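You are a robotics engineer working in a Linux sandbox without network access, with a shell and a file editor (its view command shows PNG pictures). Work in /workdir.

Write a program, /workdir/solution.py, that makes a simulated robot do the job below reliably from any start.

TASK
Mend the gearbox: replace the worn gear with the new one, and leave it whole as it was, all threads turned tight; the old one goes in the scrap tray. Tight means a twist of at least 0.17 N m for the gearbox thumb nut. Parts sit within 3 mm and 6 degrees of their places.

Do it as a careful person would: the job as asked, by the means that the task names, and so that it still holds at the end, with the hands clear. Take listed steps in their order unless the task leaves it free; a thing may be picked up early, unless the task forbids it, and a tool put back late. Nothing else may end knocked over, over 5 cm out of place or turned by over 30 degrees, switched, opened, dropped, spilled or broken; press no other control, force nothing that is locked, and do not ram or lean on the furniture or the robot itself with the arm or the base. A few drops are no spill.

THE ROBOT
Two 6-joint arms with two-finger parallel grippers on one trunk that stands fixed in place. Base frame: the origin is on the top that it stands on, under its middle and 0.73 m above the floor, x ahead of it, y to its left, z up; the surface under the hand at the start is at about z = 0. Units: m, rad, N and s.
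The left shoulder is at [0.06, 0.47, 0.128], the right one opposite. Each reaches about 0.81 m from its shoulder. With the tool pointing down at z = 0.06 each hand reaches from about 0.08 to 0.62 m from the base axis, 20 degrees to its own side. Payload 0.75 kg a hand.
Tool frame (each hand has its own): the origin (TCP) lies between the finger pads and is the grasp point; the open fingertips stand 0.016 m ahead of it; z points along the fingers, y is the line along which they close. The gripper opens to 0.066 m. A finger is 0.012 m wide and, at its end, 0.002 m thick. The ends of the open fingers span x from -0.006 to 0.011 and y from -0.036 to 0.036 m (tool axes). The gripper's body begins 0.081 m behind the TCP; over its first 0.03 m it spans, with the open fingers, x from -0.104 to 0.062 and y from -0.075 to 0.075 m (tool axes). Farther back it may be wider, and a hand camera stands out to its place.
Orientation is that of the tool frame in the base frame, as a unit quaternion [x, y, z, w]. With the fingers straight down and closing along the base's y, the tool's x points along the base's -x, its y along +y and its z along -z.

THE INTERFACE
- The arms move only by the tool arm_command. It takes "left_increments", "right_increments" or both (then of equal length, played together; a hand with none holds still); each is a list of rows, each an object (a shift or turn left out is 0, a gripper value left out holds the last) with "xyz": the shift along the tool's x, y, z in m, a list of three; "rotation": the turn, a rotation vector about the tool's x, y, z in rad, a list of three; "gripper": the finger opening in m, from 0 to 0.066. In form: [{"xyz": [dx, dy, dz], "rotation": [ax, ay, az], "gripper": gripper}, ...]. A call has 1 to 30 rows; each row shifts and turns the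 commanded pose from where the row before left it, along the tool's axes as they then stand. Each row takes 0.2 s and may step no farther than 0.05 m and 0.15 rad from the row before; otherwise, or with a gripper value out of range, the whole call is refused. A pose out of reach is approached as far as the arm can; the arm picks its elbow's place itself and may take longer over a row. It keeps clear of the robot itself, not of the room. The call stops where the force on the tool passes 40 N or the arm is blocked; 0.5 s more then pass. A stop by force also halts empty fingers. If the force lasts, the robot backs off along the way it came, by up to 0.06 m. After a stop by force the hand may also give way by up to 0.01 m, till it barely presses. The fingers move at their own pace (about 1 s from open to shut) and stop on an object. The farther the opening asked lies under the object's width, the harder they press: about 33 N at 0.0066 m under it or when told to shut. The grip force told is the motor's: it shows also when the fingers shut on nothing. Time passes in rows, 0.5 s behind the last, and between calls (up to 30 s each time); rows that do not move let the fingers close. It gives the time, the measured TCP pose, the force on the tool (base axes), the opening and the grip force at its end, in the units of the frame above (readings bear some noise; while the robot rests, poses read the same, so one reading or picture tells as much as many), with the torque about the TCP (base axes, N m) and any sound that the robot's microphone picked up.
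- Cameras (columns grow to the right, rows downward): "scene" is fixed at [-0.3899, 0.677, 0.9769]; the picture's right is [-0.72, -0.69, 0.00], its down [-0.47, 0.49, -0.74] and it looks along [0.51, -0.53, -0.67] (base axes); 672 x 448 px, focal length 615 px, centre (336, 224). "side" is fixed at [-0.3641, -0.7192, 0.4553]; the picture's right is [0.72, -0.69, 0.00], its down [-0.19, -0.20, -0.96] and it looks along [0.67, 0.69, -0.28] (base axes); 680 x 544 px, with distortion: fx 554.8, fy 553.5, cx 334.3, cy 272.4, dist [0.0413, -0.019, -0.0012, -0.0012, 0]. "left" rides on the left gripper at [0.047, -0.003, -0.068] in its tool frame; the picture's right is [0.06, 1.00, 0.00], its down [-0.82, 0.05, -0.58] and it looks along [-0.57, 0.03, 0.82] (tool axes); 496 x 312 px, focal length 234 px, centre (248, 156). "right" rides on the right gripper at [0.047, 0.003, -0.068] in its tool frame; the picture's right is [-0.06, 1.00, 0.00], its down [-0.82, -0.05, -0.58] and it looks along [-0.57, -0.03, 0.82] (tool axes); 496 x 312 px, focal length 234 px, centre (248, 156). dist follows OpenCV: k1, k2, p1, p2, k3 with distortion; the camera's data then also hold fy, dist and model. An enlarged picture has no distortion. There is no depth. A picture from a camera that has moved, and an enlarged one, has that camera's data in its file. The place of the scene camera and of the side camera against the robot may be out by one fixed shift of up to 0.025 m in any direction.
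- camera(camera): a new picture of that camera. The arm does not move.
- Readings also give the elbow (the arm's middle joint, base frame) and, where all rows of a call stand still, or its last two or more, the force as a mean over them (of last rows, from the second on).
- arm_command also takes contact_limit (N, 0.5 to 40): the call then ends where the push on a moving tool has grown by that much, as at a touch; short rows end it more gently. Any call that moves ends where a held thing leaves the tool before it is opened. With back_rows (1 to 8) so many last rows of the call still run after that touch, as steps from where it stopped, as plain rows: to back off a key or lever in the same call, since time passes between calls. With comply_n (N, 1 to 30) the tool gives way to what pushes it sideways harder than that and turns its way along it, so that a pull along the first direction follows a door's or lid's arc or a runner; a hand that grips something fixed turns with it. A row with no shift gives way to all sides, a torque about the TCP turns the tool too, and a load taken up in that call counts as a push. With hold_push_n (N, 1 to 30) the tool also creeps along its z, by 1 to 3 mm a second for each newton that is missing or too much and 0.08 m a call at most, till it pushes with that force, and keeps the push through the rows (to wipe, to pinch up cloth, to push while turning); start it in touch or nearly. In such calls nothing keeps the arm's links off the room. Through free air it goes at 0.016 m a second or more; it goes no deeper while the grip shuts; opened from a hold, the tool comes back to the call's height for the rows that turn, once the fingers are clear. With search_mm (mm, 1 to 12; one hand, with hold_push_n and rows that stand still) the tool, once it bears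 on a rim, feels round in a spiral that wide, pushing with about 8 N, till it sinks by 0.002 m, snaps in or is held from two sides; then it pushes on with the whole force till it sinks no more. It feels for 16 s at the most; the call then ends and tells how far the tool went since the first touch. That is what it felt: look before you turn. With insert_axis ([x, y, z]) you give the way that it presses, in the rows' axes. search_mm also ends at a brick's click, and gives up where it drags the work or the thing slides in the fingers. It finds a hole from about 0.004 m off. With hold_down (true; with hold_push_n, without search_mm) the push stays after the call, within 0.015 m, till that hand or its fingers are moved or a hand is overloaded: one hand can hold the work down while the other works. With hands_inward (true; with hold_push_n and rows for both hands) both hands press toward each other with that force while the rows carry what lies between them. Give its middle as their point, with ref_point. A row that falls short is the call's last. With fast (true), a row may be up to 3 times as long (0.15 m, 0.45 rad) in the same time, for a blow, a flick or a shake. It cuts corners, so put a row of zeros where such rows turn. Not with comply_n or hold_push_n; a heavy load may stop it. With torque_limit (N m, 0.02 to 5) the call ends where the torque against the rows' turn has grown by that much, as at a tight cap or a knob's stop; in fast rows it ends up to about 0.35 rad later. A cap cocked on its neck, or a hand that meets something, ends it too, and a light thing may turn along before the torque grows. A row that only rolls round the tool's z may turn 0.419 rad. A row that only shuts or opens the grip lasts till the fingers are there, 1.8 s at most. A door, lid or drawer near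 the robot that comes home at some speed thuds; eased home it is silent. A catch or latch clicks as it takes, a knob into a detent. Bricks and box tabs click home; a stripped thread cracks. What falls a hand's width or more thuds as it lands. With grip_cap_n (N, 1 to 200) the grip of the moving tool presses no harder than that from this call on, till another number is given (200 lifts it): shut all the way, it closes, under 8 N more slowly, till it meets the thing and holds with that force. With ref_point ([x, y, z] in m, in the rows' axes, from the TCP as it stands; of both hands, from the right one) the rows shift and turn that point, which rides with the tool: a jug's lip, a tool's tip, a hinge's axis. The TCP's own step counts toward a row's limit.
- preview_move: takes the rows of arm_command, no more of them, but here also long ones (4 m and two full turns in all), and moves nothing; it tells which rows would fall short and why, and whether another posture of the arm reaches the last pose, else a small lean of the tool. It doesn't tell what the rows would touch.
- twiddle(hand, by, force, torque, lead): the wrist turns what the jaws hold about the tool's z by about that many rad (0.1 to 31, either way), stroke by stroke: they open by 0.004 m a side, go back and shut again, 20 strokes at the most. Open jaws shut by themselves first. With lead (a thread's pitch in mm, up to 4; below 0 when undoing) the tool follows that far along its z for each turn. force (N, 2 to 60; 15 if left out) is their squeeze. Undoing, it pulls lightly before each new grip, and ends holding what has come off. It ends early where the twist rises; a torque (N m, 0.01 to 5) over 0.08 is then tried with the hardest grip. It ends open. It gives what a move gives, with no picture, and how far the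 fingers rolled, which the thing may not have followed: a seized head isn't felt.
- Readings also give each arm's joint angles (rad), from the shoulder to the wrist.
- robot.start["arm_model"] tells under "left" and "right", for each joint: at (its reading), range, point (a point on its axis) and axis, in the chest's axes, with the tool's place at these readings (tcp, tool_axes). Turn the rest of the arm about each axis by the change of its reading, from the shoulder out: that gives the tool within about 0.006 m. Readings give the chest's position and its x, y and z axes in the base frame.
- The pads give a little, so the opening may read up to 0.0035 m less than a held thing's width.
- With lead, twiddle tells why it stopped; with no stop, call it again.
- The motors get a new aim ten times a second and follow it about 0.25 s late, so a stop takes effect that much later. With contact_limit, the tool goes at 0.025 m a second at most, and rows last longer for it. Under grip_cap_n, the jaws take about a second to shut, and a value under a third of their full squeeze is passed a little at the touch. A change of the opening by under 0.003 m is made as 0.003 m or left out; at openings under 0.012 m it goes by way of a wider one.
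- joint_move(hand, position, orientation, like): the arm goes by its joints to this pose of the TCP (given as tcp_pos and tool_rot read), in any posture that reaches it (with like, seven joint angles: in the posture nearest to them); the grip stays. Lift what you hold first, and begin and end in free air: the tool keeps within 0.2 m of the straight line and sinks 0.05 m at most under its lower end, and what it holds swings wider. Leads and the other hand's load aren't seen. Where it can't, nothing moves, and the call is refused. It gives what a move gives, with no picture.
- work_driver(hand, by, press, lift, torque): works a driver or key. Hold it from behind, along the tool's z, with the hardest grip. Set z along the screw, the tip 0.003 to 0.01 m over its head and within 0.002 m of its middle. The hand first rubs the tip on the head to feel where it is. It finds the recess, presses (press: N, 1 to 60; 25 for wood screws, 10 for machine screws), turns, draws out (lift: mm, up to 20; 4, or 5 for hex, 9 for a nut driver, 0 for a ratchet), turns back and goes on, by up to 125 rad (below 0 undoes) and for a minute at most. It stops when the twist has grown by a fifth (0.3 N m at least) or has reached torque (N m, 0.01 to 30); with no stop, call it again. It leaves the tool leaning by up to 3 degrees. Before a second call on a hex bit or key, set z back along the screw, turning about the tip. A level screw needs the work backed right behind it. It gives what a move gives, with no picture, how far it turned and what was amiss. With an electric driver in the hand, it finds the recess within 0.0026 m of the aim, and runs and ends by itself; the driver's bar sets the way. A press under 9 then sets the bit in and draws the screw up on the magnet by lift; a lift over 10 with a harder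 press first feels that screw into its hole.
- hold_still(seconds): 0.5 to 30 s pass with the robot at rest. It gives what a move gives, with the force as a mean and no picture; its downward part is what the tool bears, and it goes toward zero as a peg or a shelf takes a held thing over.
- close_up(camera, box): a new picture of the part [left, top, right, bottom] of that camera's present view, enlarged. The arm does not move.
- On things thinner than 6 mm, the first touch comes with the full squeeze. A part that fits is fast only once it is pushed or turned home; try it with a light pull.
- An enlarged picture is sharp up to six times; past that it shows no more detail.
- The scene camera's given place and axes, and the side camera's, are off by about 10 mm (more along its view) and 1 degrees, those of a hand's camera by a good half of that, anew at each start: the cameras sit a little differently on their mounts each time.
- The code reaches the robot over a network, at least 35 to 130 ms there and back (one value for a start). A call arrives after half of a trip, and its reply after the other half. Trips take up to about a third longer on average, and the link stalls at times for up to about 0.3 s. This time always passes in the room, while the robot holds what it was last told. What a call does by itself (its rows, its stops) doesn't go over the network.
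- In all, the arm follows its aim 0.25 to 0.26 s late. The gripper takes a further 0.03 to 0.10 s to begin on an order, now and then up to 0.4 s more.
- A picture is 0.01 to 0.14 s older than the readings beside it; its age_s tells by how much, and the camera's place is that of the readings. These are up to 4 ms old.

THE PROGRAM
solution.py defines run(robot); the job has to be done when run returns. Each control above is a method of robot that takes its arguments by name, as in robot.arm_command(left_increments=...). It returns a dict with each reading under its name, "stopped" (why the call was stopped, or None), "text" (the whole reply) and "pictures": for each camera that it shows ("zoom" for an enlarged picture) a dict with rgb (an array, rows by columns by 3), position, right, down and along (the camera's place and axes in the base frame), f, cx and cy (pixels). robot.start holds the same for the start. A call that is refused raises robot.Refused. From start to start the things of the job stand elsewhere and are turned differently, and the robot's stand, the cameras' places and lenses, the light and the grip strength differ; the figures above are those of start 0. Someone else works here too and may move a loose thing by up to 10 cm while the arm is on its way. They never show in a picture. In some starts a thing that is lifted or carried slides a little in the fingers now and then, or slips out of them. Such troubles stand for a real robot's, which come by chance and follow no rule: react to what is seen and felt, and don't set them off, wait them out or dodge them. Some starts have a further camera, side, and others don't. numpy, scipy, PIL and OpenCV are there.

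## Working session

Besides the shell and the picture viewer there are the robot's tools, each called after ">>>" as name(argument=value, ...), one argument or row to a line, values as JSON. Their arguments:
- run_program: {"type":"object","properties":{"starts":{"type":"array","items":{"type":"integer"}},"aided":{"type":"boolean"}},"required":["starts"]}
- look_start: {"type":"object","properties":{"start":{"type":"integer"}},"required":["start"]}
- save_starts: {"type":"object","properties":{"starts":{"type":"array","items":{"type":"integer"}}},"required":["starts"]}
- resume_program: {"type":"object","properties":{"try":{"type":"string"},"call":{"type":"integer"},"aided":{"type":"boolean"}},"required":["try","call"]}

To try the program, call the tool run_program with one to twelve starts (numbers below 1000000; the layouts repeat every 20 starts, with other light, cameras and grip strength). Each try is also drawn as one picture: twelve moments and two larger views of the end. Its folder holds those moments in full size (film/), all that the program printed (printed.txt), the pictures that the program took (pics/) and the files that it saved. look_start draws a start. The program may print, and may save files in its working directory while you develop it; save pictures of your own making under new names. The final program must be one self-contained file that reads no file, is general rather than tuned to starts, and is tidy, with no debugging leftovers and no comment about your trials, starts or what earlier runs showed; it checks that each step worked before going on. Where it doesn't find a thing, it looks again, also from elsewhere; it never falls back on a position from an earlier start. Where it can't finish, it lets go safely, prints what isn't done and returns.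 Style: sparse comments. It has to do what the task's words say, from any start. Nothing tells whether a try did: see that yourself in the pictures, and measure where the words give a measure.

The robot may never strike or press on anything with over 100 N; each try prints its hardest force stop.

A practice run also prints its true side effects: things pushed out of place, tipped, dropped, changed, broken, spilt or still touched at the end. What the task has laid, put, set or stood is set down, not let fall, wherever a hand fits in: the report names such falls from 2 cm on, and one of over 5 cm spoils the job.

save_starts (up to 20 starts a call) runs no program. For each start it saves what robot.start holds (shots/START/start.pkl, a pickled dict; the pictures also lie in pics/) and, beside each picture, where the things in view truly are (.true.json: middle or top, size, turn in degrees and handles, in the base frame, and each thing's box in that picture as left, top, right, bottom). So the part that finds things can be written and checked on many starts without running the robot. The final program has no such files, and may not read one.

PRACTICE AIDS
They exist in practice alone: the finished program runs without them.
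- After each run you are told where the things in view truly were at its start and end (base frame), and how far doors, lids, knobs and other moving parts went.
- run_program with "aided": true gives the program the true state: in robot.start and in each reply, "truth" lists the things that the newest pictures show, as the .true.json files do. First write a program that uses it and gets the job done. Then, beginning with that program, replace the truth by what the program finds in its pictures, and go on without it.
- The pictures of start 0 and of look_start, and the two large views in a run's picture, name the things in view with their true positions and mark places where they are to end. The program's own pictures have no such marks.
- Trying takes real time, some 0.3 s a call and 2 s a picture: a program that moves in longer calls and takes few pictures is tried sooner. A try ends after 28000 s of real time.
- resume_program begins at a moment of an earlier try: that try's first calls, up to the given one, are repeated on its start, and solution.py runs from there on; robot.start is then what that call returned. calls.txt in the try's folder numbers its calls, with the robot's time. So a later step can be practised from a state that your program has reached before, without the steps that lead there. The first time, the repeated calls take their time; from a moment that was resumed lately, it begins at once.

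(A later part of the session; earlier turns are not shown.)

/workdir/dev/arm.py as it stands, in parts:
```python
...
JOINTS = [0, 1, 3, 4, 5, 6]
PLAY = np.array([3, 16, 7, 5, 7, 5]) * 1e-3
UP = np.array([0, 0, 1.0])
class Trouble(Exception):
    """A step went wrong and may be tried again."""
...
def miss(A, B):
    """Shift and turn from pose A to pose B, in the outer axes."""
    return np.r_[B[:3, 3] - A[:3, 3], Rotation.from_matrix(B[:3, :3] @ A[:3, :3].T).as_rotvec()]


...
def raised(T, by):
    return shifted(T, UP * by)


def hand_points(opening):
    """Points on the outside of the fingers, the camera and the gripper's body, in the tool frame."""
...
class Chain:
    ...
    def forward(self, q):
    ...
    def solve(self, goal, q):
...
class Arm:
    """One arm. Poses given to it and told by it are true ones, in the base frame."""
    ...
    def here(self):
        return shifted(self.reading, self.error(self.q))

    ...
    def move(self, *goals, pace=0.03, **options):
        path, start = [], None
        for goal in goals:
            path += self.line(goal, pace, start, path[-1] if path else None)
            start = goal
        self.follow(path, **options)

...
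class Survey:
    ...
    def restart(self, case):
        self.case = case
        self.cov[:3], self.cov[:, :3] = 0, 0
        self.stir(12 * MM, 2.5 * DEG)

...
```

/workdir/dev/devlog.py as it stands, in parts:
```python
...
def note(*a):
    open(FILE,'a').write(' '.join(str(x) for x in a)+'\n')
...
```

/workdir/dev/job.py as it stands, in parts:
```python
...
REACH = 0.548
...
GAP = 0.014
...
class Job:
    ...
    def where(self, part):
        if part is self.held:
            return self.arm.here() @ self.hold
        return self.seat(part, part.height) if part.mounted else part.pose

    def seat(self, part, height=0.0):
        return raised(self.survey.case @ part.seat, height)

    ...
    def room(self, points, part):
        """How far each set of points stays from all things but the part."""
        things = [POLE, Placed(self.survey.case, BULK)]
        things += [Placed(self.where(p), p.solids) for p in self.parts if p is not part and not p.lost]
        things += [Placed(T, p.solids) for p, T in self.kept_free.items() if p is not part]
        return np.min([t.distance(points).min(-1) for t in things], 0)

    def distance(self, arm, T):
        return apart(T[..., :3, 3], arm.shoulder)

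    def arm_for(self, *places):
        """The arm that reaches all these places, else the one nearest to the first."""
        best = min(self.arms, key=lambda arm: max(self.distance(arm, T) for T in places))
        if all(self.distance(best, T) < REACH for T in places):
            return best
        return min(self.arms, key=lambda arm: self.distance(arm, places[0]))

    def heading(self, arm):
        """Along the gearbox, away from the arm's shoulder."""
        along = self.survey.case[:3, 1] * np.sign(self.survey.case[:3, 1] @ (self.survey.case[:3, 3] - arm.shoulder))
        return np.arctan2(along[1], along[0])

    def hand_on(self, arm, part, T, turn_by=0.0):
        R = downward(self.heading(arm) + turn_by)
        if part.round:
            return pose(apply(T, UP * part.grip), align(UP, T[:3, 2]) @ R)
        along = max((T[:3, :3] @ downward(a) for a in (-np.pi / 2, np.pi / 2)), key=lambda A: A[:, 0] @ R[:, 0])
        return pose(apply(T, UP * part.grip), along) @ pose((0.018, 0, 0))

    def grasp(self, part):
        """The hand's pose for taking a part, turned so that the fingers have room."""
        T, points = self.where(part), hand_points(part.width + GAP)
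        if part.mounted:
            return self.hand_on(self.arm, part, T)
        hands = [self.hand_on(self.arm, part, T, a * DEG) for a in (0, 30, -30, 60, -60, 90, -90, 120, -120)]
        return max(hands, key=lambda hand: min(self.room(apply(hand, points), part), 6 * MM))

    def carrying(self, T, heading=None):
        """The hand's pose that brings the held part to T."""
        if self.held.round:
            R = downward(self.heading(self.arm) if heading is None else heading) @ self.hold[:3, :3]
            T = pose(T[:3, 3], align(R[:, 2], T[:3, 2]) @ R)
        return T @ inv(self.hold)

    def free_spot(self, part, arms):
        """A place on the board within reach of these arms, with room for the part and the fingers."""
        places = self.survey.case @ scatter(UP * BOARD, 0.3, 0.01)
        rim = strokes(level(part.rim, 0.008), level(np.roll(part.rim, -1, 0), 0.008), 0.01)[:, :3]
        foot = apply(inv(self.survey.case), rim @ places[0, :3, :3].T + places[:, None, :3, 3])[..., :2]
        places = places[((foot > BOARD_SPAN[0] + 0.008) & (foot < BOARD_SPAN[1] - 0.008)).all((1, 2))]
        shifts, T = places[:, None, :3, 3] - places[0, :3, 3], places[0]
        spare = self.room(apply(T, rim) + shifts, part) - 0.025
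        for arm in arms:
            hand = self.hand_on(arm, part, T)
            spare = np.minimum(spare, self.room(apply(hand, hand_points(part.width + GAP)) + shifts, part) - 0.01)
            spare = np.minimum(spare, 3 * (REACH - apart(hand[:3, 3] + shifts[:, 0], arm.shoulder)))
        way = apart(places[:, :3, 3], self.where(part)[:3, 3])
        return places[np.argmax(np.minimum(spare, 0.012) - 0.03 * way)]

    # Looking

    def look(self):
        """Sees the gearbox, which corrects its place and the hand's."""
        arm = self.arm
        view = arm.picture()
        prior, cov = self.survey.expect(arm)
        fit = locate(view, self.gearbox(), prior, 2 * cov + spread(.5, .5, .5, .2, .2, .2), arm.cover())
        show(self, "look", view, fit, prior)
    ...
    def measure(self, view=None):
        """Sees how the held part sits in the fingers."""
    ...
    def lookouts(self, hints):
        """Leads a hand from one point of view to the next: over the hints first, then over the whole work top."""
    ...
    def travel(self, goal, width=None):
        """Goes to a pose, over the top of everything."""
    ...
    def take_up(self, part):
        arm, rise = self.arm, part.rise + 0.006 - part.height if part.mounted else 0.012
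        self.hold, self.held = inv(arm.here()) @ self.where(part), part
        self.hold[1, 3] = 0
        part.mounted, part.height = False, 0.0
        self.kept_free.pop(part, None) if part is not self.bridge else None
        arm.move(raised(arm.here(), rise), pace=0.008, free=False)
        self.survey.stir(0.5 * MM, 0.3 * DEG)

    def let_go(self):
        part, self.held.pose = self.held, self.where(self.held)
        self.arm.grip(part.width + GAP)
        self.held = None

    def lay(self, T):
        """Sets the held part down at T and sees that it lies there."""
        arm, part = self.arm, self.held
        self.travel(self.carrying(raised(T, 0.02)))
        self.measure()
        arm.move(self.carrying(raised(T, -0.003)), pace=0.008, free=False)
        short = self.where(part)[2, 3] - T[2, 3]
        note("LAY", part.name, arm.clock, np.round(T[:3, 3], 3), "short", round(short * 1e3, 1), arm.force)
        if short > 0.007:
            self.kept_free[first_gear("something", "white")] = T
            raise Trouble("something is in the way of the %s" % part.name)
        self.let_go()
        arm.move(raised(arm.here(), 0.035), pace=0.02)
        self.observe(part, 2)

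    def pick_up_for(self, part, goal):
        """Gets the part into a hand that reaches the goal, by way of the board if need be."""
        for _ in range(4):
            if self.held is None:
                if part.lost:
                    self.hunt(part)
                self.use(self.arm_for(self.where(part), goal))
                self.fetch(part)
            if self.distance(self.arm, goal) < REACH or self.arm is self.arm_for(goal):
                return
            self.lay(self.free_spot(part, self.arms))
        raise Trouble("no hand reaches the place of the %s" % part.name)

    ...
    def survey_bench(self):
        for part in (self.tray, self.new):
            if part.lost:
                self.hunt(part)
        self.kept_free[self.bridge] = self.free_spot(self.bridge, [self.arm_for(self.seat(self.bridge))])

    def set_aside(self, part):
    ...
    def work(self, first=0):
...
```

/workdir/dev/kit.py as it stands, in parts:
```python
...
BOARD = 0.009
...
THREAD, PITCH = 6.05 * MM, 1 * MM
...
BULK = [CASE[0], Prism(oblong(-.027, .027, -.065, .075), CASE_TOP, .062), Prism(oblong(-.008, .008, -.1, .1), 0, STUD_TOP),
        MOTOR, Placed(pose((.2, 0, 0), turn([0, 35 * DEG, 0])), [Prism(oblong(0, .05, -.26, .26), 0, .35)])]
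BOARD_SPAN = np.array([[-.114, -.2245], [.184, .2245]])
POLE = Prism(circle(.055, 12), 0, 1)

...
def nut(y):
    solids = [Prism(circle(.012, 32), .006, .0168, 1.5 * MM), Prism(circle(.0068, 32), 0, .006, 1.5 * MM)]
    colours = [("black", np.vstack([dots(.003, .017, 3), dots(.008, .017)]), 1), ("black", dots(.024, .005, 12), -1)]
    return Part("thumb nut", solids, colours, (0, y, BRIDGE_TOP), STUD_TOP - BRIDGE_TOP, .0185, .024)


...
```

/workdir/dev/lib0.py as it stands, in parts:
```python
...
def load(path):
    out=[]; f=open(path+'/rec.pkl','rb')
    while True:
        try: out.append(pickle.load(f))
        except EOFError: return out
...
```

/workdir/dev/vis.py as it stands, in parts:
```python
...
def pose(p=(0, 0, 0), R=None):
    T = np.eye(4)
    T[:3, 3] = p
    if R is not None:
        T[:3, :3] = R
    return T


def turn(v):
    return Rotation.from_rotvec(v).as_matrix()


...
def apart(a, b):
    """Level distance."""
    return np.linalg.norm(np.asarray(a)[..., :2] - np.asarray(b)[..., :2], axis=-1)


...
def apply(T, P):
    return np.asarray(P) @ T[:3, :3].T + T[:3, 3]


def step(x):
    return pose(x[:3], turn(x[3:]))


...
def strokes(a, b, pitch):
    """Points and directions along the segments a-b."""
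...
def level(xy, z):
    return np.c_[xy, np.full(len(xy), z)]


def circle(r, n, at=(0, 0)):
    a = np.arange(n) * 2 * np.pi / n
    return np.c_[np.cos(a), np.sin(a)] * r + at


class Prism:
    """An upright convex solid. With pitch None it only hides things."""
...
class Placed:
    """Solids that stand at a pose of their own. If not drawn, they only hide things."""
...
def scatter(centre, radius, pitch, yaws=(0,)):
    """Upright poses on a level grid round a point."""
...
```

```bash
cd /workdir; cat > dev/mock.py <<'E'
"""Kinematic stand-in for logic, reach and clearance checks."""
import sys,pickle,json,os; sys.path.insert(0,'/workdir/dev')
import devlog; devlog.show=lambda *a,**k:None; devlog.checkpoint=lambda j,i,n='':devlog.note('=== STEP',n,j.robot.t)
import job as JM, arm as AM
from job import *
class Mock:
    Refused=Exception
    def __init__(s,n):
        s.start=pickle.load(open(f'/workdir/shots/{n}/start.pkl','rb')); s.state={k:v for k,v in s.start.items() if k!='pictures'}; s.t=0; s.pics=0; s.calls=0
        s.C={h:pose(s.start[h+'_tcp_pos'],Rotation.from_quat(s.start[h+'_tool_rot']).as_matrix()) for h in('left','right')}
        s.truth={o['name']:o for o in json.load(open(f'/workdir/shots/{n}/pics/000_scene.true.json'))['things']}
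        s.q=None; s.worst=[]; s.nut={}; s.minroom=(1,''); s.far=0
    def arm_command(s,torque_limit=None,**k):
        (key,rows),=k.items(); h=key.split('_')[0]; J=s.job; a=[x for x in J.arms if x.side==h][0]; q=a.q.copy(); stop=None; s.calls+=1
        assert 1<=len(rows)<=30
        for r in rows:
            x=np.r_[r.get('xyz',[0,0,0]),r.get('rotation',[0,0,0])].astype(float)
            assert np.linalg.norm(x[:3])<=.05 and np.linalg.norm(x[3:])<=(.419 if not x[:5].any() else .15),x
            s.C[h]=s.C[h]@step(x); q0=q; q=a.chain.solve(s.C[h],q); T=a.chain.forward(q)[0]; e=np.abs(miss(T,s.C[h])).max(); s.t+=.2
            if e>2e-3: s.worst.append((round(s.t),round(e,3),np.round(T[:3,3],3)))
            s.far=max(s.far,apart(T[:3,3],a.shoulder))
            if 'gripper' in r:
                w=r['gripper']
                if w==0:
                    p=min((p for p in J.parts if p is not J.tray and not p.lost),key=lambda p:np.linalg.norm(apply(J.where(p),UP*p.grip)-T[:3,3])); w=p.width-.001; s.gripped=p
                else: s.gripped=None
                if len(r)==1: s.t+=.6
                s.state[h+'_width']=w
            p=getattr(s,'gripped',None)
            if p in J.nuts and not x[:5].any() and T[2,3]<.108:
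                s.nut[p]=s.nut.get(p,0)+(q[5]-q0[5])/6.283*MM; s.nut[p]=min(s.nut[p],THREAD+1e-5)
                if torque_limit and s.nut[p]<0: stop='torque'; break
            if J.survey.case is not None:
                near=min((p for p in J.parts if not p.lost),key=lambda p:np.linalg.norm(J.where(p)[:3,3]-T[:3,3]))
                if apart(T[:3,3],J.survey.case[:3,3])>.1 or T[2,3]>.125:
                  if not near.mounted or T[2,3]>.125:
                    kf=J.kept_free; J.kept_free={}; tl=J.tray.lost; J.tray.lost=True
                    d=J.room(apply(T,hand_points(s.state[h+'_width'])),J.held or near); J.kept_free=kf; J.tray.lost=tl
                    if d<s.minroom[0]: s.minroom=(round(d,4),round(s.t),np.round(T[:3,3],3))
        s.t+=.6
        j=np.zeros(7); j[JOINTS]=q*a.chain.sense
        s.state.update({h+'_tcp_pos':T[:3,3],h+'_tool_rot':Rotation.from_matrix(T[:3,:3]).as_quat(),h+'_joint angles':j,'stopped':stop,'clock':round(s.t,1),h+'_moment':[0,0,-s.nut.get(p,0)/MM*6.283*.5 if p in J.nuts else 0]})
        return dict(s.state)
class MJob(Job):
    def look(s): s.robot.pics+=1
    def see(s,part,guess,cov,view=None):
        s.robot.pics+=view is None and bool(part.teeth or not(s.held is part or part.mounted))
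        if part in s.nuts and cov[0,0]<(.5*MM)**2 and cov[2,2]>(2*MM)**2:
            h=s.robot.nut[part]; return s.seat(part,h+(.004 if h>THREAD else 0))
        return guess
    def overview(s): return None
    def find_gearbox(s):
        g=np.array(s.robot.truth['bearing bridge']['centre'])*[1,1,0]; s.survey.case=pose(g)
        next(s.lookouts([g])); s.survey.restart(pose(g)); s.case_lost=False
    def hunt(s,part):
        if part is s.tray: T=s.survey.case@pose((0,.178,.009))
        else: o=s.robot.truth['new gear']; T=pose(np.array(o['centre'])-[0,0,.0095],turn([o['tilt']*DEG,0,0]))
        next(s.lookouts([T[:3,3]])); part.pose,part.lost=T,False
    def lay(s,T):
        s.robot.laid.append('%s:%s(%d,%d)'%(s.arm.side[0],s.held.name.split()[0],*((inv(s.survey.case)@T)[:2,3]*1e3))); Job.lay(s,T)
AM.PLAY[:]=1e-5
Arm.picture=lambda s:None
if __name__=='__main__':
    os.chdir('/tmp')
    for n in map(int,sys.argv[1:]) if sys.argv[1:] else range(20):
        open('log.txt','w'); r=Mock(n); r.laid=[]; J=r.job=MJob(r); J.work()
        print(n,'t',round(r.t),'calls',r.calls,'pics',r.pics,'far %.3f'%r.far,'room',r.minroom,'short',r.worst[:2],' '.join(r.laid))
E
time python3 dev/mock.py 4 11 10
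```

```text
The gearbox is mended.
4 t 569 calls 225 pics 73 far 0.541 room (np.float64(0.0015), 181, array([ 0.175, -0.053,  0.13 ])) short [] l:thumb(110,130) r:thumb(-19,-159) l:bridge(140,-49) l:middle(150,190) l:worn(0,178) r:new(80,-69)
The gearbox is mended.
11 t 512 calls 209 pics 68 far 0.529 room (np.float64(0.0), 234, array([0.275, 0.013, 0.035])) short [] r:thumb(20,-159) r:thumb(-49,-159) r:bridge(150,40) r:middle(90,-189) r:worn(0,178)
The gearbox is mended.
10 t 551 calls 222 pics 73 far 0.548 room (np.float64(0.0115), 272, array([ 0.245, -0.045,  0.031])) short [] l:thumb(-89,90) r:thumb(20,-159) l:bridge(150,70) l:middle(-79,0) l:worn(0,178) r:new(-79,-79)
real	0m24.795s
user	0m24.371s
sys	0m0.628s
```

```bash
cd /workdir; python3 - <<'E'
s=open('dev/kit.py').read()
s=s.replace("POLE = Prism(circle(.055, 12), 0, 1)","POLE = [Prism(circle(.055, 12), 0, .1), Prism(circle(.03, 12), 0, 1)]")
open('dev/kit.py','w').write(s)
s=open('dev/job.py').read()
s=s.replace("things = [POLE, Placed(self.survey.case, BULK)]","things = POLE + [Placed(self.survey.case, BULK)]")
open('dev/job.py','w').write(s)
s=open('dev/mock.py').read()
s=s.replace("near=min((p for p in J.parts if not p.lost)","near=min((p for p in J.parts if not p.lost and p is not J.tray)")
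open('dev/mock.py','w').write(s)
E
(python3 dev/mock.py 0 1 2 3 5 6 7 8 9 > /tmp/a.txt 2>&1 & python3 dev/mock.py 12 13 14 15 16 17 18 19 > /tmp/b.txt 2>&1; wait); cat /tmp/a.txt /tmp/b.txt | grep -v "is mended" | sed 's/np.float64//; s/array//g'
```

```text
0 t 564 calls 221 pics 73 far 0.541 room ((0.0119), 286, ([ 0.255, -0.035,  0.032])) short [] l:thumb(110,130) r:thumb(-19,-159) l:bridge(140,-49) l:middle(150,190) l:worn(0,178) r:new(80,-69)
1 t 537 calls 212 pics 69 far 0.518 room ((0.02), 189, ([ 0.205, -0.175,  0.024])) short [] l:thumb(110,130) r:thumb(-19,-159) r:bridge(110,-79) r:middle(-79,-189) l:worn(0,178)
2 t 536 calls 217 pics 70 far 0.545 room ((0.0), 238, ([0.175, 0.063, 0.036])) short [] r:thumb(110,130) r:thumb(20,-159) r:bridge(110,-79) r:middle(-59,-169) r:worn(0,178)
3 t 537 calls 213 pics 69 far 0.518 room ((0.0203), 438, ([ 0.205, -0.175,  0.024])) short [] l:thumb(110,130) r:thumb(-19,-159) r:bridge(110,-79) r:middle(-79,-189) l:worn(0,178)
5 t 536 calls 211 pics 69 far 0.511 room ((0.0202), 190, ([ 0.155, -0.175,  0.024])) short [] l:thumb(110,140) r:thumb(-19,-159) r:bridge(150,0) r:middle(50,-159) l:worn(0,178)
6 t 553 calls 222 pics 73 far 0.537 room ((0.0209), 206, ([ 0.425, -0.173,  0.019])) short [] l:thumb(110,150) r:thumb(-29,-159) r:bridge(100,-89) r:middle(30,-149) r:worn(-79,40) l:worn(0,178)
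7 t 528 calls 211 pics 70 far 0.545 room ((0.0), 235, ([0.175, 0.063, 0.036])) short [] r:thumb(110,140) r:thumb(-19,-159) r:bridge(150,0) r:middle(60,-169) r:worn(0,178)
8 t 539 calls 214 pics 69 far 0.526 room ((0.0201), 189, ([ 0.205, -0.225,  0.024])) short [] l:thumb(110,140) r:thumb(-19,-159) r:bridge(150,0) r:middle(-79,-189) l:worn(0,178)
9 t 540 calls 216 pics 69 far 0.526 room ((0.0202), 442, ([ 0.205, -0.225,  0.024])) short [] l:thumb(110,140) r:thumb(-19,-159) r:bridge(150,0) r:middle(60,-169) l:worn(0,178)
12 t 535 calls 213 pics 69 far 0.536 room ((0.02), 188, ([ 0.255, -0.175,  0.024])) short [] l:thumb(110,130) r:thumb(-19,-159) r:bridge(140,-49) r:middle(-79,-189) l:worn(0,178)
13 t 538 calls 211 pics 69 far 0.520 room ((0.0183), 428, ([0.175, 0.023, 0.13 ])) short [] l:thumb(100,190) r:thumb(-19,-159) r:bridge(150,60) r:middle(60,-169) l:worn(0,178)
14 t 532 calls 212 pics 70 far 0.545 room ((0.0), 239, ([0.175, 0.063, 0.036])) short [] r:thumb(110,140) r:thumb(-19,-159) r:bridge(150,0) r:middle(40,-189) r:worn(0,178)
Trying again: no hand reaches the place of the new gear
Trying again: no hand reaches the place of the new gear
Trying again: no hand reaches the place of the new gear
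Trying again: no hand reaches the place of the new gear
Trying again: no hand reaches the place of the new gear
Trying again: no hand reaches the place of the new gear
Trying again: no hand reaches the place of the new gear
Giving up: it went wrong too often. Not done: fit the new gear; fit the middle gear; fit the bridge; screw the thumb nut on tight; screw the thumb nut on tight.
15 t 662 calls 359 pics 142 far 0.546 room ((0.0202), 188, ([ 0.345, -0.175,  0.024])) short [] l:thumb(110,130) r:thumb(20,-159) r:bridge(-89,0) r:middle(110,-69) l:worn(0,178) r:new(20,10) r:new(20,10) r:new(20,10) r:new(20,10) r:new(20,10) r:new(20,10) r:new(20,10) r:new(20,10) r:new(20,10) r:new(20,10) r:new(20,10) r:new(20,10) r:new(20,10) r:new(20,10) r:new(20,10) r:new(20,10) r:new(20,10) r:new(20,10) r:new(20,10) r:new(20,10) r:new(20,10) r:new(20,10) r:new(20,10) r:new(20,10) r:new(20,10) r:new(20,10) r:new(20,10) r:new(20,10)
16 t 541 calls 215 pics 69 far 0.504 room ((0.0203), 443, ([ 0.155, -0.175,  0.024])) short [] l:thumb(110,130) r:thumb(-19,-159) r:bridge(110,-79) r:middle(-79,-189) l:worn(0,178)
17 t 549 calls 221 pics 73 far 0.538 room ((0.0117), 259, ([0.245, 0.005, 0.032])) short [] l:thumb(110,150) r:thumb(-59,-159) r:bridge(100,-89) r:middle(-79,0) r:worn(-79,70) l:worn(0,178)
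18 t 537 calls 213 pics 69 far 0.526 room ((0.0202), 440, ([ 0.205, -0.225,  0.025])) short [] l:thumb(110,130) r:thumb(-19,-159) r:bridge(100,-89) r:middle(-79,-189) l:worn(0,178)
19 t 553 calls 224 pics 73 far 0.542 room ((0.0115), 271, ([ 0.195, -0.055,  0.031])) short [] l:thumb(110,160) r:thumb(20,-159) l:bridge(150,20) l:middle(90,0) l:worn(0,178) r:new(-79,-89)
```

```bash
cd /workdir; python3 - <<'E'
s=open('dev/job.py').read()
a=s.index('    def grasp(self, part):'); b=s.index('    def carrying(')
s=s[:a]+'''    def roomy_turn(self, part, T):
        """By how much to turn the hand so that it has room round a part at T."""
        points = hand_points(part.width + GAP)
        return max(np.array([0, 30, -30, 60, -60, 90, -90, 120, -120]) * DEG,
                   key=lambda a: min(self.room(apply(self.hand_on(self.arm, part, T, a), points), part), 6 * MM))

    def grasp(self, part):
        T = self.where(part)
        return self.hand_on(self.arm, part, T, 0 if part.mounted else self.roomy_turn(part, T))

'''+s[b:]
a=s.index('    def free_spot('); b=s.index('    # Looking')
s=s[:a]+'''    def free_spot(self, part, arms):
        """A place on the board, or else on the table before it, with room for the part and these arms' fingers."""
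        rim = strokes(level(part.rim, 0.008), level(np.roll(part.rim, -1, 0), 0.008), 0.01)[:, :3]
        grid = scatter(UP * BOARD, 0.3, 0.01)[:, :3, 3]
        foot = (grid[:, None] + rim)[..., :2]
        on_board = ((foot > BOARD_SPAN[0] + 0.01) & (foot < BOARD_SPAN[1] - 0.01)).all((1, 2))
        before = (foot[..., 0] < BOARD_SPAN[0, 0] - 0.02).all(1)
        grid[before, 2] = 0
        grid = grid[on_board | before]
        T = pose(R=self.survey.case[:3, :3])
        places = apply(self.survey.case, grid)
        spare = np.minimum(self.room(apply(T, rim) + places[:, None], part) - 0.025, places[:, 0] - 0.11)
        for arm in arms:
            hand = self.hand_on(arm, part, T)
            spare = np.minimum(spare, self.room(apply(hand, hand_points(part.width + GAP)) + places[:, None], part) - 0.01)
            spare = np.minimum(spare, 3 * (REACH - 0.012 - apart(hand[:3, 3] + places, arm.shoulder)))
        best = np.argmax(np.minimum(spare, 0.012) - 0.03 * apart(places, self.where(part)[:3, 3]) + 0.7 * grid[:, 2])
        if spare[best] < -0.008:
            raise Trouble("there is no room for the %s" % part.name)
        return pose(places[best], T[:3, :3])

'''+s[b:]
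s=s.replace('''        self.travel(self.carrying(raised(T, 0.02)))
        self.measure()
        arm.move(self.carrying(raised(T, -0.003)), pace=0.008, free=False)''','''        heading = self.heading(arm) + self.roomy_turn(part, T)
        self.travel(self.carrying(raised(T, 0.02), heading))
        self.measure()
        arm.move(self.carrying(raised(T, -0.003), heading), pace=0.008, free=False)''')
s=s.replace('''        self.kept_free[self.bridge] = self.free_spot(self.bridge, [self.arm_for(self.seat(self.bridge))])
''','''        for part, goal in ((self.new, self.seat(self.new)), (self.worn, self.tray.pose)):
            if self.distance(self.arm_for(self.where(part), goal), goal) > REACH - 0.005:
                self.kept_free[part] = self.free_spot(part, self.arms)
                break
        self.kept_free[self.bridge] = self.free_spot(self.bridge, [self.arm_for(self.seat(self.bridge))])
''')
s=s.replace("        self.kept_free.pop(part, None) if part is not self.bridge else None\n","")
s=s.replace("                    self.kept_free.pop(part, None)\n","")
s=s.replace('''            self.lay(self.free_spot(part, self.arms))
''','''            self.lay(self.free_spot(part, self.arms))
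''')
s=s.replace('''        self.let_go()
        arm.move(raised(arm.here(), 0.035), pace=0.02)''','''        self.let_go()
        self.kept_free.pop(part, None)
        arm.move(raised(arm.here(), 0.035), pace=0.02)''')
open('dev/job.py','w').write(s)
E
(python3 dev/mock.py 0 1 2 6 7 10 11 > /tmp/a.txt 2>&1 & python3 dev/mock.py 4 13 15 17 19 12 > /tmp/b.txt 2>&1; wait); cat /tmp/a.txt /tmp/b.txt | grep -v "is mended" | sed 's/np.float64//; s/array//g' | cut -c1-250
```

```text
Trying again: there is no room for the middle gear
Trying again: there is no room for the middle gear
Trying again: there is no room for the middle gear
Trying again: there is no room for the middle gear
Trying again: there is no room for the middle gear
Trying again: there is no room for the middle gear
Trying again: there is no room for the middle gear
Giving up: it went wrong too often. Not done: take off the middle gear; lay the worn gear in the scrap tray; fit the new gear; fit the middle gear; fit the bridge; screw the thumb nut on tight; screw the thumb nut on tight.
0 t 225 calls 79 pics 23 far 0.450 room ((0.0157), 98, ([0.265, 0.155, 0.024])) short [] l:thumb(90,120) r:thumb(-19,-159) l:bridge(150,90)
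Trying again: there is no room for the middle gear
Trying again: there is no room for the middle gear
Trying again: there is no room for the middle gear
Trying again: there is no room for the middle gear
Trying again: there is no room for the middle gear
Trying again: there is no room for the middle gear
Trying again: there is no room for the middle gear
Giving up: it went wrong too often. Not done: take off the middle gear; lay the worn gear in the scrap tray; fit the new gear; fit the middle gear; fit the bridge; screw the thumb nut on tight; screw the thumb nut on tight.
1 t 232 calls 87 pics 23 far 0.484 room ((0.02), 189, ([ 0.205, -0.175,  0.024])) short [] l:thumb(110,130) r:thumb(-19,-159) r:bridge(110,-79)
Trying again: there is no room for the middle gear
Trying again: there is no room for the middle gear
Trying again: there is no room for the middle gear
Trying again: there is no room for the middle gear
Trying again: there is no room for the middle gear
Trying again: there is no room for the middle gear
Trying again: there is no room for the middle gear
Giving up: it went wrong too often. Not done: take off the middle gear; lay the worn gear in the scrap tray; fit the new gear; fit the middle gear; fit the bridge; screw the thumb nut on tight; screw the thumb nut on tight.
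2 t 216 calls 77 pics 22 far 0.499 room ((0.0174), 99, ([ 0.189, -0.196,  0.13 ])) short [] r:thumb(20,-159) r:thumb(-49,-159) r:bridge(110,-79)
6 t 556 calls 223 pics 73 far 0.530 room ((0.0209), 205, ([ 0.425, -0.173,  0.019])) short [] l:thumb(110,160) r:thumb(-29,-159) r:bridge(100,-89) r:middle(-159,-49) r:worn(-159,40) l:worn(0,178)
7 t 508 calls 206 pics 68 far 0.545 room ((0.0), 233, ([0.175, 0.063, 0.035])) short [] r:thumb(-19,-159) r:thumb(50,-159) r:bridge(150,-29) r:middle(90,0) r:worn(0,178)
10 t 556 calls 222 pics 73 far 0.529 room ((0.0158), 101, ([0.235, 0.125, 0.024])) short [] l:thumb(-89,90) r:thumb(20,-159) l:bridge(150,90) l:middle(-159,10) l:worn(0,178) r:new(-159,-79)
11 t 512 calls 210 pics 68 far 0.529 room ((0.0), 234, ([0.275, 0.013, 0.035])) short [] r:thumb(20,-159) r:thumb(-49,-159) r:bridge(150,40) r:middle(90,-179) r:worn(0,178)
Trying again: there is no room for the middle gear
Trying again: there is no room for the middle gear
Trying again: there is no room for the middle gear
Trying again: there is no room for the middle gear
Trying again: there is no room for the middle gear
Trying again: there is no room for the middle gear
Trying again: there is no room for the middle gear
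Giving up: it went wrong too often. Not done: take off the middle gear; lay the worn gear in the scrap tray; fit the new gear; fit the middle gear; fit the bridge; screw the thumb nut on tight; screw the thumb nut on tight.
4 t 235 calls 87 pics 23 far 0.450 room ((0.0158), 99, ([0.265, 0.155, 0.024])) short [] l:thumb(90,120) r:thumb(-19,-159) l:bridge(150,90)
13 t 538 calls 211 pics 69 far 0.520 room ((0.0183), 428, ([0.175, 0.023, 0.13 ])) short [] l:thumb(100,190) r:thumb(-19,-159) r:bridge(150,60) r:middle(60,-169) l:worn(0,178)
15 t 569 calls 223 pics 73 far 0.530 room ((0.0202), 188, ([ 0.345, -0.175,  0.024])) short [] l:thumb(110,130) r:thumb(20,-159) r:bridge(-149,-189) r:middle(110,-79) l:worn(0,178) r:new(-159,-29)
17 t 556 calls 223 pics 73 far 0.530 room ((0.0179), 189, ([ 0.265, -0.225,  0.024])) short [] l:thumb(110,160) r:thumb(-59,-159) r:bridge(100,-89) r:middle(-159,-49) r:worn(-159,40) l:worn(0,178)
19 t 557 calls 225 pics 73 far 0.533 room ((0.0115), 272, ([ 0.195, -0.045,  0.031])) short [] l:thumb(110,180) r:thumb(20,-159) l:bridge(150,40) l:middle(-159,10) l:worn(0,178) r:new(-79,-79)
12 t 534 calls 211 pics 69 far 0.536 room ((0.0129), 224, ([ 0.115, -0.045,  0.032])) short [] l:thumb(110,130) r:thumb(-19,-159) r:bridge(140,-49) r:middle(-159,-29) l:worn(0,178)
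```

```bash
cd /workdir; python3 - <<'E'
s=open('dev/job.py').read()
a=s.index('    def free_spot('); b=s.index('    # Looking')
s=s[:a]+'''    def free_spot(self, part, arms):
        """A place on the board, or else on the table beside it, with room for the part and these arms' fingers."""
        rim = strokes(level(part.rim, 0.008), level(np.roll(part.rim, -1, 0), 0.008), 0.01)[:, :3]
        grid = scatter(UP * BOARD, 0.33, 0.01)[:, :3, 3]
        foot = (grid[:, None] + rim)[..., :2]
        on_board = ((foot > BOARD_SPAN[0] + 0.005) & (foot < BOARD_SPAN[1] - 0.005)).all((1, 2))
        beside = (foot < BOARD_SPAN[0] - 0.02).all(1).any(1) & (foot < BOARD_SPAN[1]).all((1, 2))
        grid[beside, 2] = 0
        grid = grid[on_board | beside]
        T = pose(R=self.survey.case[:3, :3])
        places = apply(self.survey.case, grid)
        spare = np.minimum(self.room(apply(T, rim) + places[:, None], part) - 0.018, places[:, 0] - 0.11)
        for arm in arms:
            hand = self.hand_on(arm, part, T)
            away = apart(hand[:3, 3] + places, arm.shoulder)
            spare = np.minimum(spare, self.room(apply(hand, hand_points(part.width + GAP)) + places[:, None], part) - 0.008)
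            spare = np.minimum(spare, 3 * np.minimum(REACH - 0.008 - away, away - 0.25))
        if spare.max() < -0.004:
            raise Trouble("there is no room for the %s" % part.name)
        merit = np.clip(spare, 0, 0.012) + 10 * np.minimum(spare, 0) + 0.7 * grid[:, 2]
        return pose(places[np.argmax(merit - 0.03 * apart(places, self.where(part)[:3, 3]))], T[:3, :3])

'''+s[b:]
s=s.replace('''        self.kept_free[self.bridge] = self.free_spot(self.bridge, [self.arm_for(self.seat(self.bridge))])
''','''        for part in (self.bridge, self.middle):
            self.kept_free[part] = self.free_spot(part, [self.arm_for(self.seat(part))])
''')
open('dev/job.py','w').write(s)
E
(python3 dev/mock.py 0 1 2 3 5 6 7 8 10 11 > /tmp/a.txt 2>&1 & python3 dev/mock.py 4 9 12 13 14 15 16 17 18 19 > /tmp/b.txt 2>&1; wait); cat /tmp/a.txt /tmp/b.txt | grep -v "is mended" | uniq | sed 's/np.float64//; s/array//g; s/short \[\]//' | cut -c1-200
```

```text
0 t 549 calls 220 pics 73 far 0.536 room ((0.0157), 98, ([0.265, 0.145, 0.024]))  l:thumb(90,110) r:thumb(0,-149) l:bridge(150,110) l:middle(90,10) l:worn(0,178) r:new(90,-59)
1 t 535 calls 211 pics 69 far 0.518 room ((0.0211), 191, ([ 0.275, -0.165,  0.024]))  l:thumb(110,120) r:thumb(50,-149) r:bridge(110,-79) r:middle(-29,-159) l:worn(0,178)
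2 t 520 calls 210 pics 68 far 0.545 room ((0.0), 239, ([0.175, 0.063, 0.035]))  r:thumb(40,-149) r:thumb(160,-199) r:bridge(100,-79) r:middle(150,60) r:worn(0,178)
3 t 537 calls 213 pics 69 far 0.518 room ((0.0178), 439, ([ 0.135, -0.155,  0.025]))  l:thumb(110,120) r:thumb(-89,-139) r:bridge(100,-79) r:middle(-9,-159) l:worn(0,178)
5 t 536 calls 211 pics 69 far 0.506 room ((0.016), 190, ([ 0.255, -0.155,  0.024]))  l:thumb(110,140) r:thumb(80,-139) r:bridge(140,0) r:middle(0,-159) l:worn(0,178)
6 t 552 calls 220 pics 73 far 0.530 room ((0.021), 207, ([ 0.425, -0.163,  0.019]))  l:thumb(110,160) r:thumb(40,-149) r:bridge(100,-79) r:middle(-39,-159) r:worn(-159,40) l:worn(0,178)
7 t 507 calls 205 pics 68 far 0.545 room ((0.0), 234, ([0.175, 0.063, 0.036]))  r:thumb(90,20) r:thumb(90,-89) r:bridge(150,-19) r:middle(50,-159) r:worn(0,178)
8 t 538 calls 215 pics 69 far 0.526 room ((0.0161), 190, ([ 0.145, -0.205,  0.024]))  l:thumb(110,140) r:thumb(-79,-139) r:bridge(140,0) r:middle(0,-159) l:worn(0,178)
10 t 555 calls 222 pics 73 far 0.536 room ((0.0158), 101, ([0.235, 0.125, 0.024]))  l:thumb(-89,90) r:thumb(0,-149) l:bridge(140,90) l:middle(-159,0) l:worn(0,178) r:new(-159,-89)
11 t 509 calls 210 pics 68 far 0.529 room ((0.0), 232, ([0.275, 0.013, 0.036]))  r:thumb(-89,90) r:thumb(80,-139) r:bridge(140,30) r:middle(0,-159) r:worn(0,178)
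4 t 552 calls 222 pics 73 far 0.536 room ((0.0158), 99, ([0.265, 0.145, 0.024]))  l:thumb(90,110) r:thumb(0,-149) l:bridge(150,110) l:middle(80,10) l:worn(0,178) r:new(90,-59)
9 t 536 calls 212 pics 69 far 0.526 room ((0.0163), 190, ([ 0.145, -0.205,  0.024]))  l:thumb(110,140) r:thumb(-79,-139) r:bridge(140,0) r:middle(0,-159) l:worn(0,178)
12 t 533 calls 211 pics 69 far 0.536 room ((0.0175), 188, ([ 0.185, -0.155,  0.024]))  l:thumb(110,120) r:thumb(-89,-139) r:bridge(140,-39) r:middle(-9,-159) l:worn(0,178)
13 t 538 calls 211 pics 69 far 0.520 room ((0.0159), 193, ([ 0.255, -0.205,  0.024]))  l:thumb(110,190) r:thumb(80,-139) r:bridge(150,60) r:middle(0,-159) l:worn(0,178)
14 t 510 calls 206 pics 68 far 0.545 room ((0.0), 237, ([0.175, 0.063, 0.036]))  r:thumb(90,20) r:thumb(90,-89) r:bridge(150,-19) r:middle(50,-159) r:worn(0,178)
15 t 563 calls 223 pics 73 far 0.535 room ((0.0166), 188, ([ 0.325, -0.165,  0.024]))  l:thumb(110,120) r:thumb(0,-149) r:bridge(-89,0) r:middle(100,-69) l:worn(0,178) r:new(-159,-39)
16 t 541 calls 214 pics 69 far 0.504 room ((0.021), 209, ([ 0.275, -0.113,  0.02 ]))  l:thumb(110,120) r:thumb(160,-199) r:bridge(100,-79) r:middle(0,-159) l:worn(0,178)
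17 t 559 calls 225 pics 73 far 0.530 room ((0.0178), 189, ([ 0.385, -0.265,  0.024]))  l:thumb(110,160) r:thumb(60,-199) r:bridge(110,-79) r:middle(-69,-159) r:worn(-159,40) l:worn(0,178)
18 t 536 calls 213 pics 69 far 0.526 room ((0.0214), 440, ([ 0.275, -0.215,  0.025]))  l:thumb(110,120) r:thumb(50,-149) r:bridge(110,-79) r:middle(-19,-159) l:worn(0,178)
19 t 554 calls 222 pics 73 far 0.533 room ((0.0115), 273, ([ 0.195, -0.045,  0.031]))  l:thumb(-89,90) r:thumb(0,-149) l:bridge(150,30) l:middle(120,190) l:worn(0,178) r:new(-79,-79)
```

```bash
cd /workdir && ls . dev runs && cat solution.py && wc -l dev/*.py
```

```text
.:
dev
pics
runs
shots
solution.py
start0
view

dev:
__pycache__
a1.py
arm.py
arm_v1.py
cogfit.py
devlog.py
dv.py
fing.py
gb.py
gearviews.pkl
harness.py
jd.py
job.py
job0.py
kit.py
lib0.py
mock.py
mos.py
off.py
old
shapes0.py
t2.py
t3.py
t4.py
t_find.py
tab.py
vis.py

runs:
002_start4
002_start7
003_start4
004_start4
005_start0
005_start4
006_start4
007_start4
008_start4
009_start4
010_start4
011_start4
012_start4
import sys
sys.path.insert(0,'/workdir/dev')
from job import *
from devlog import Rec
def run(robot):
    J=Job(Rec(robot))
    def trial():
        J.pick_up_for(J.new,J.where(J.new))
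        J.measure()
        J.travel(J.carrying(pose(apply(J.survey.case,[0.02,-.04,.115]))))
        J.measure(J.look())
        J.lay(J.free_spot(J.new,[J.arm]))
    J.attempt(J.survey_bench,())
    note('bridge spot',(inv(J.survey.case)@J.kept_free[J.bridge])[:3,3])
    J.attempt(trial,())
     9 dev/a1.py
   314 dev/arm.py
   217 dev/arm_v1.py
    52 dev/cogfit.py
    50 dev/devlog.py
    15 dev/dv.py
    71 dev/fing.py
    69 dev/gb.py
    27 dev/harness.py
    23 dev/jd.py
   592 dev/job.py
    74 dev/job0.py
   101 dev/kit.py
    69 dev/lib0.py
    67 dev/mock.py
    14 dev/mos.py
    16 dev/off.py
    12 dev/shapes0.py
    16 dev/t2.py
    20 dev/t3.py
    11 dev/t4.py
    14 dev/t_find.py
     9 dev/tab.py
   412 dev/vis.py
  2274 total
```

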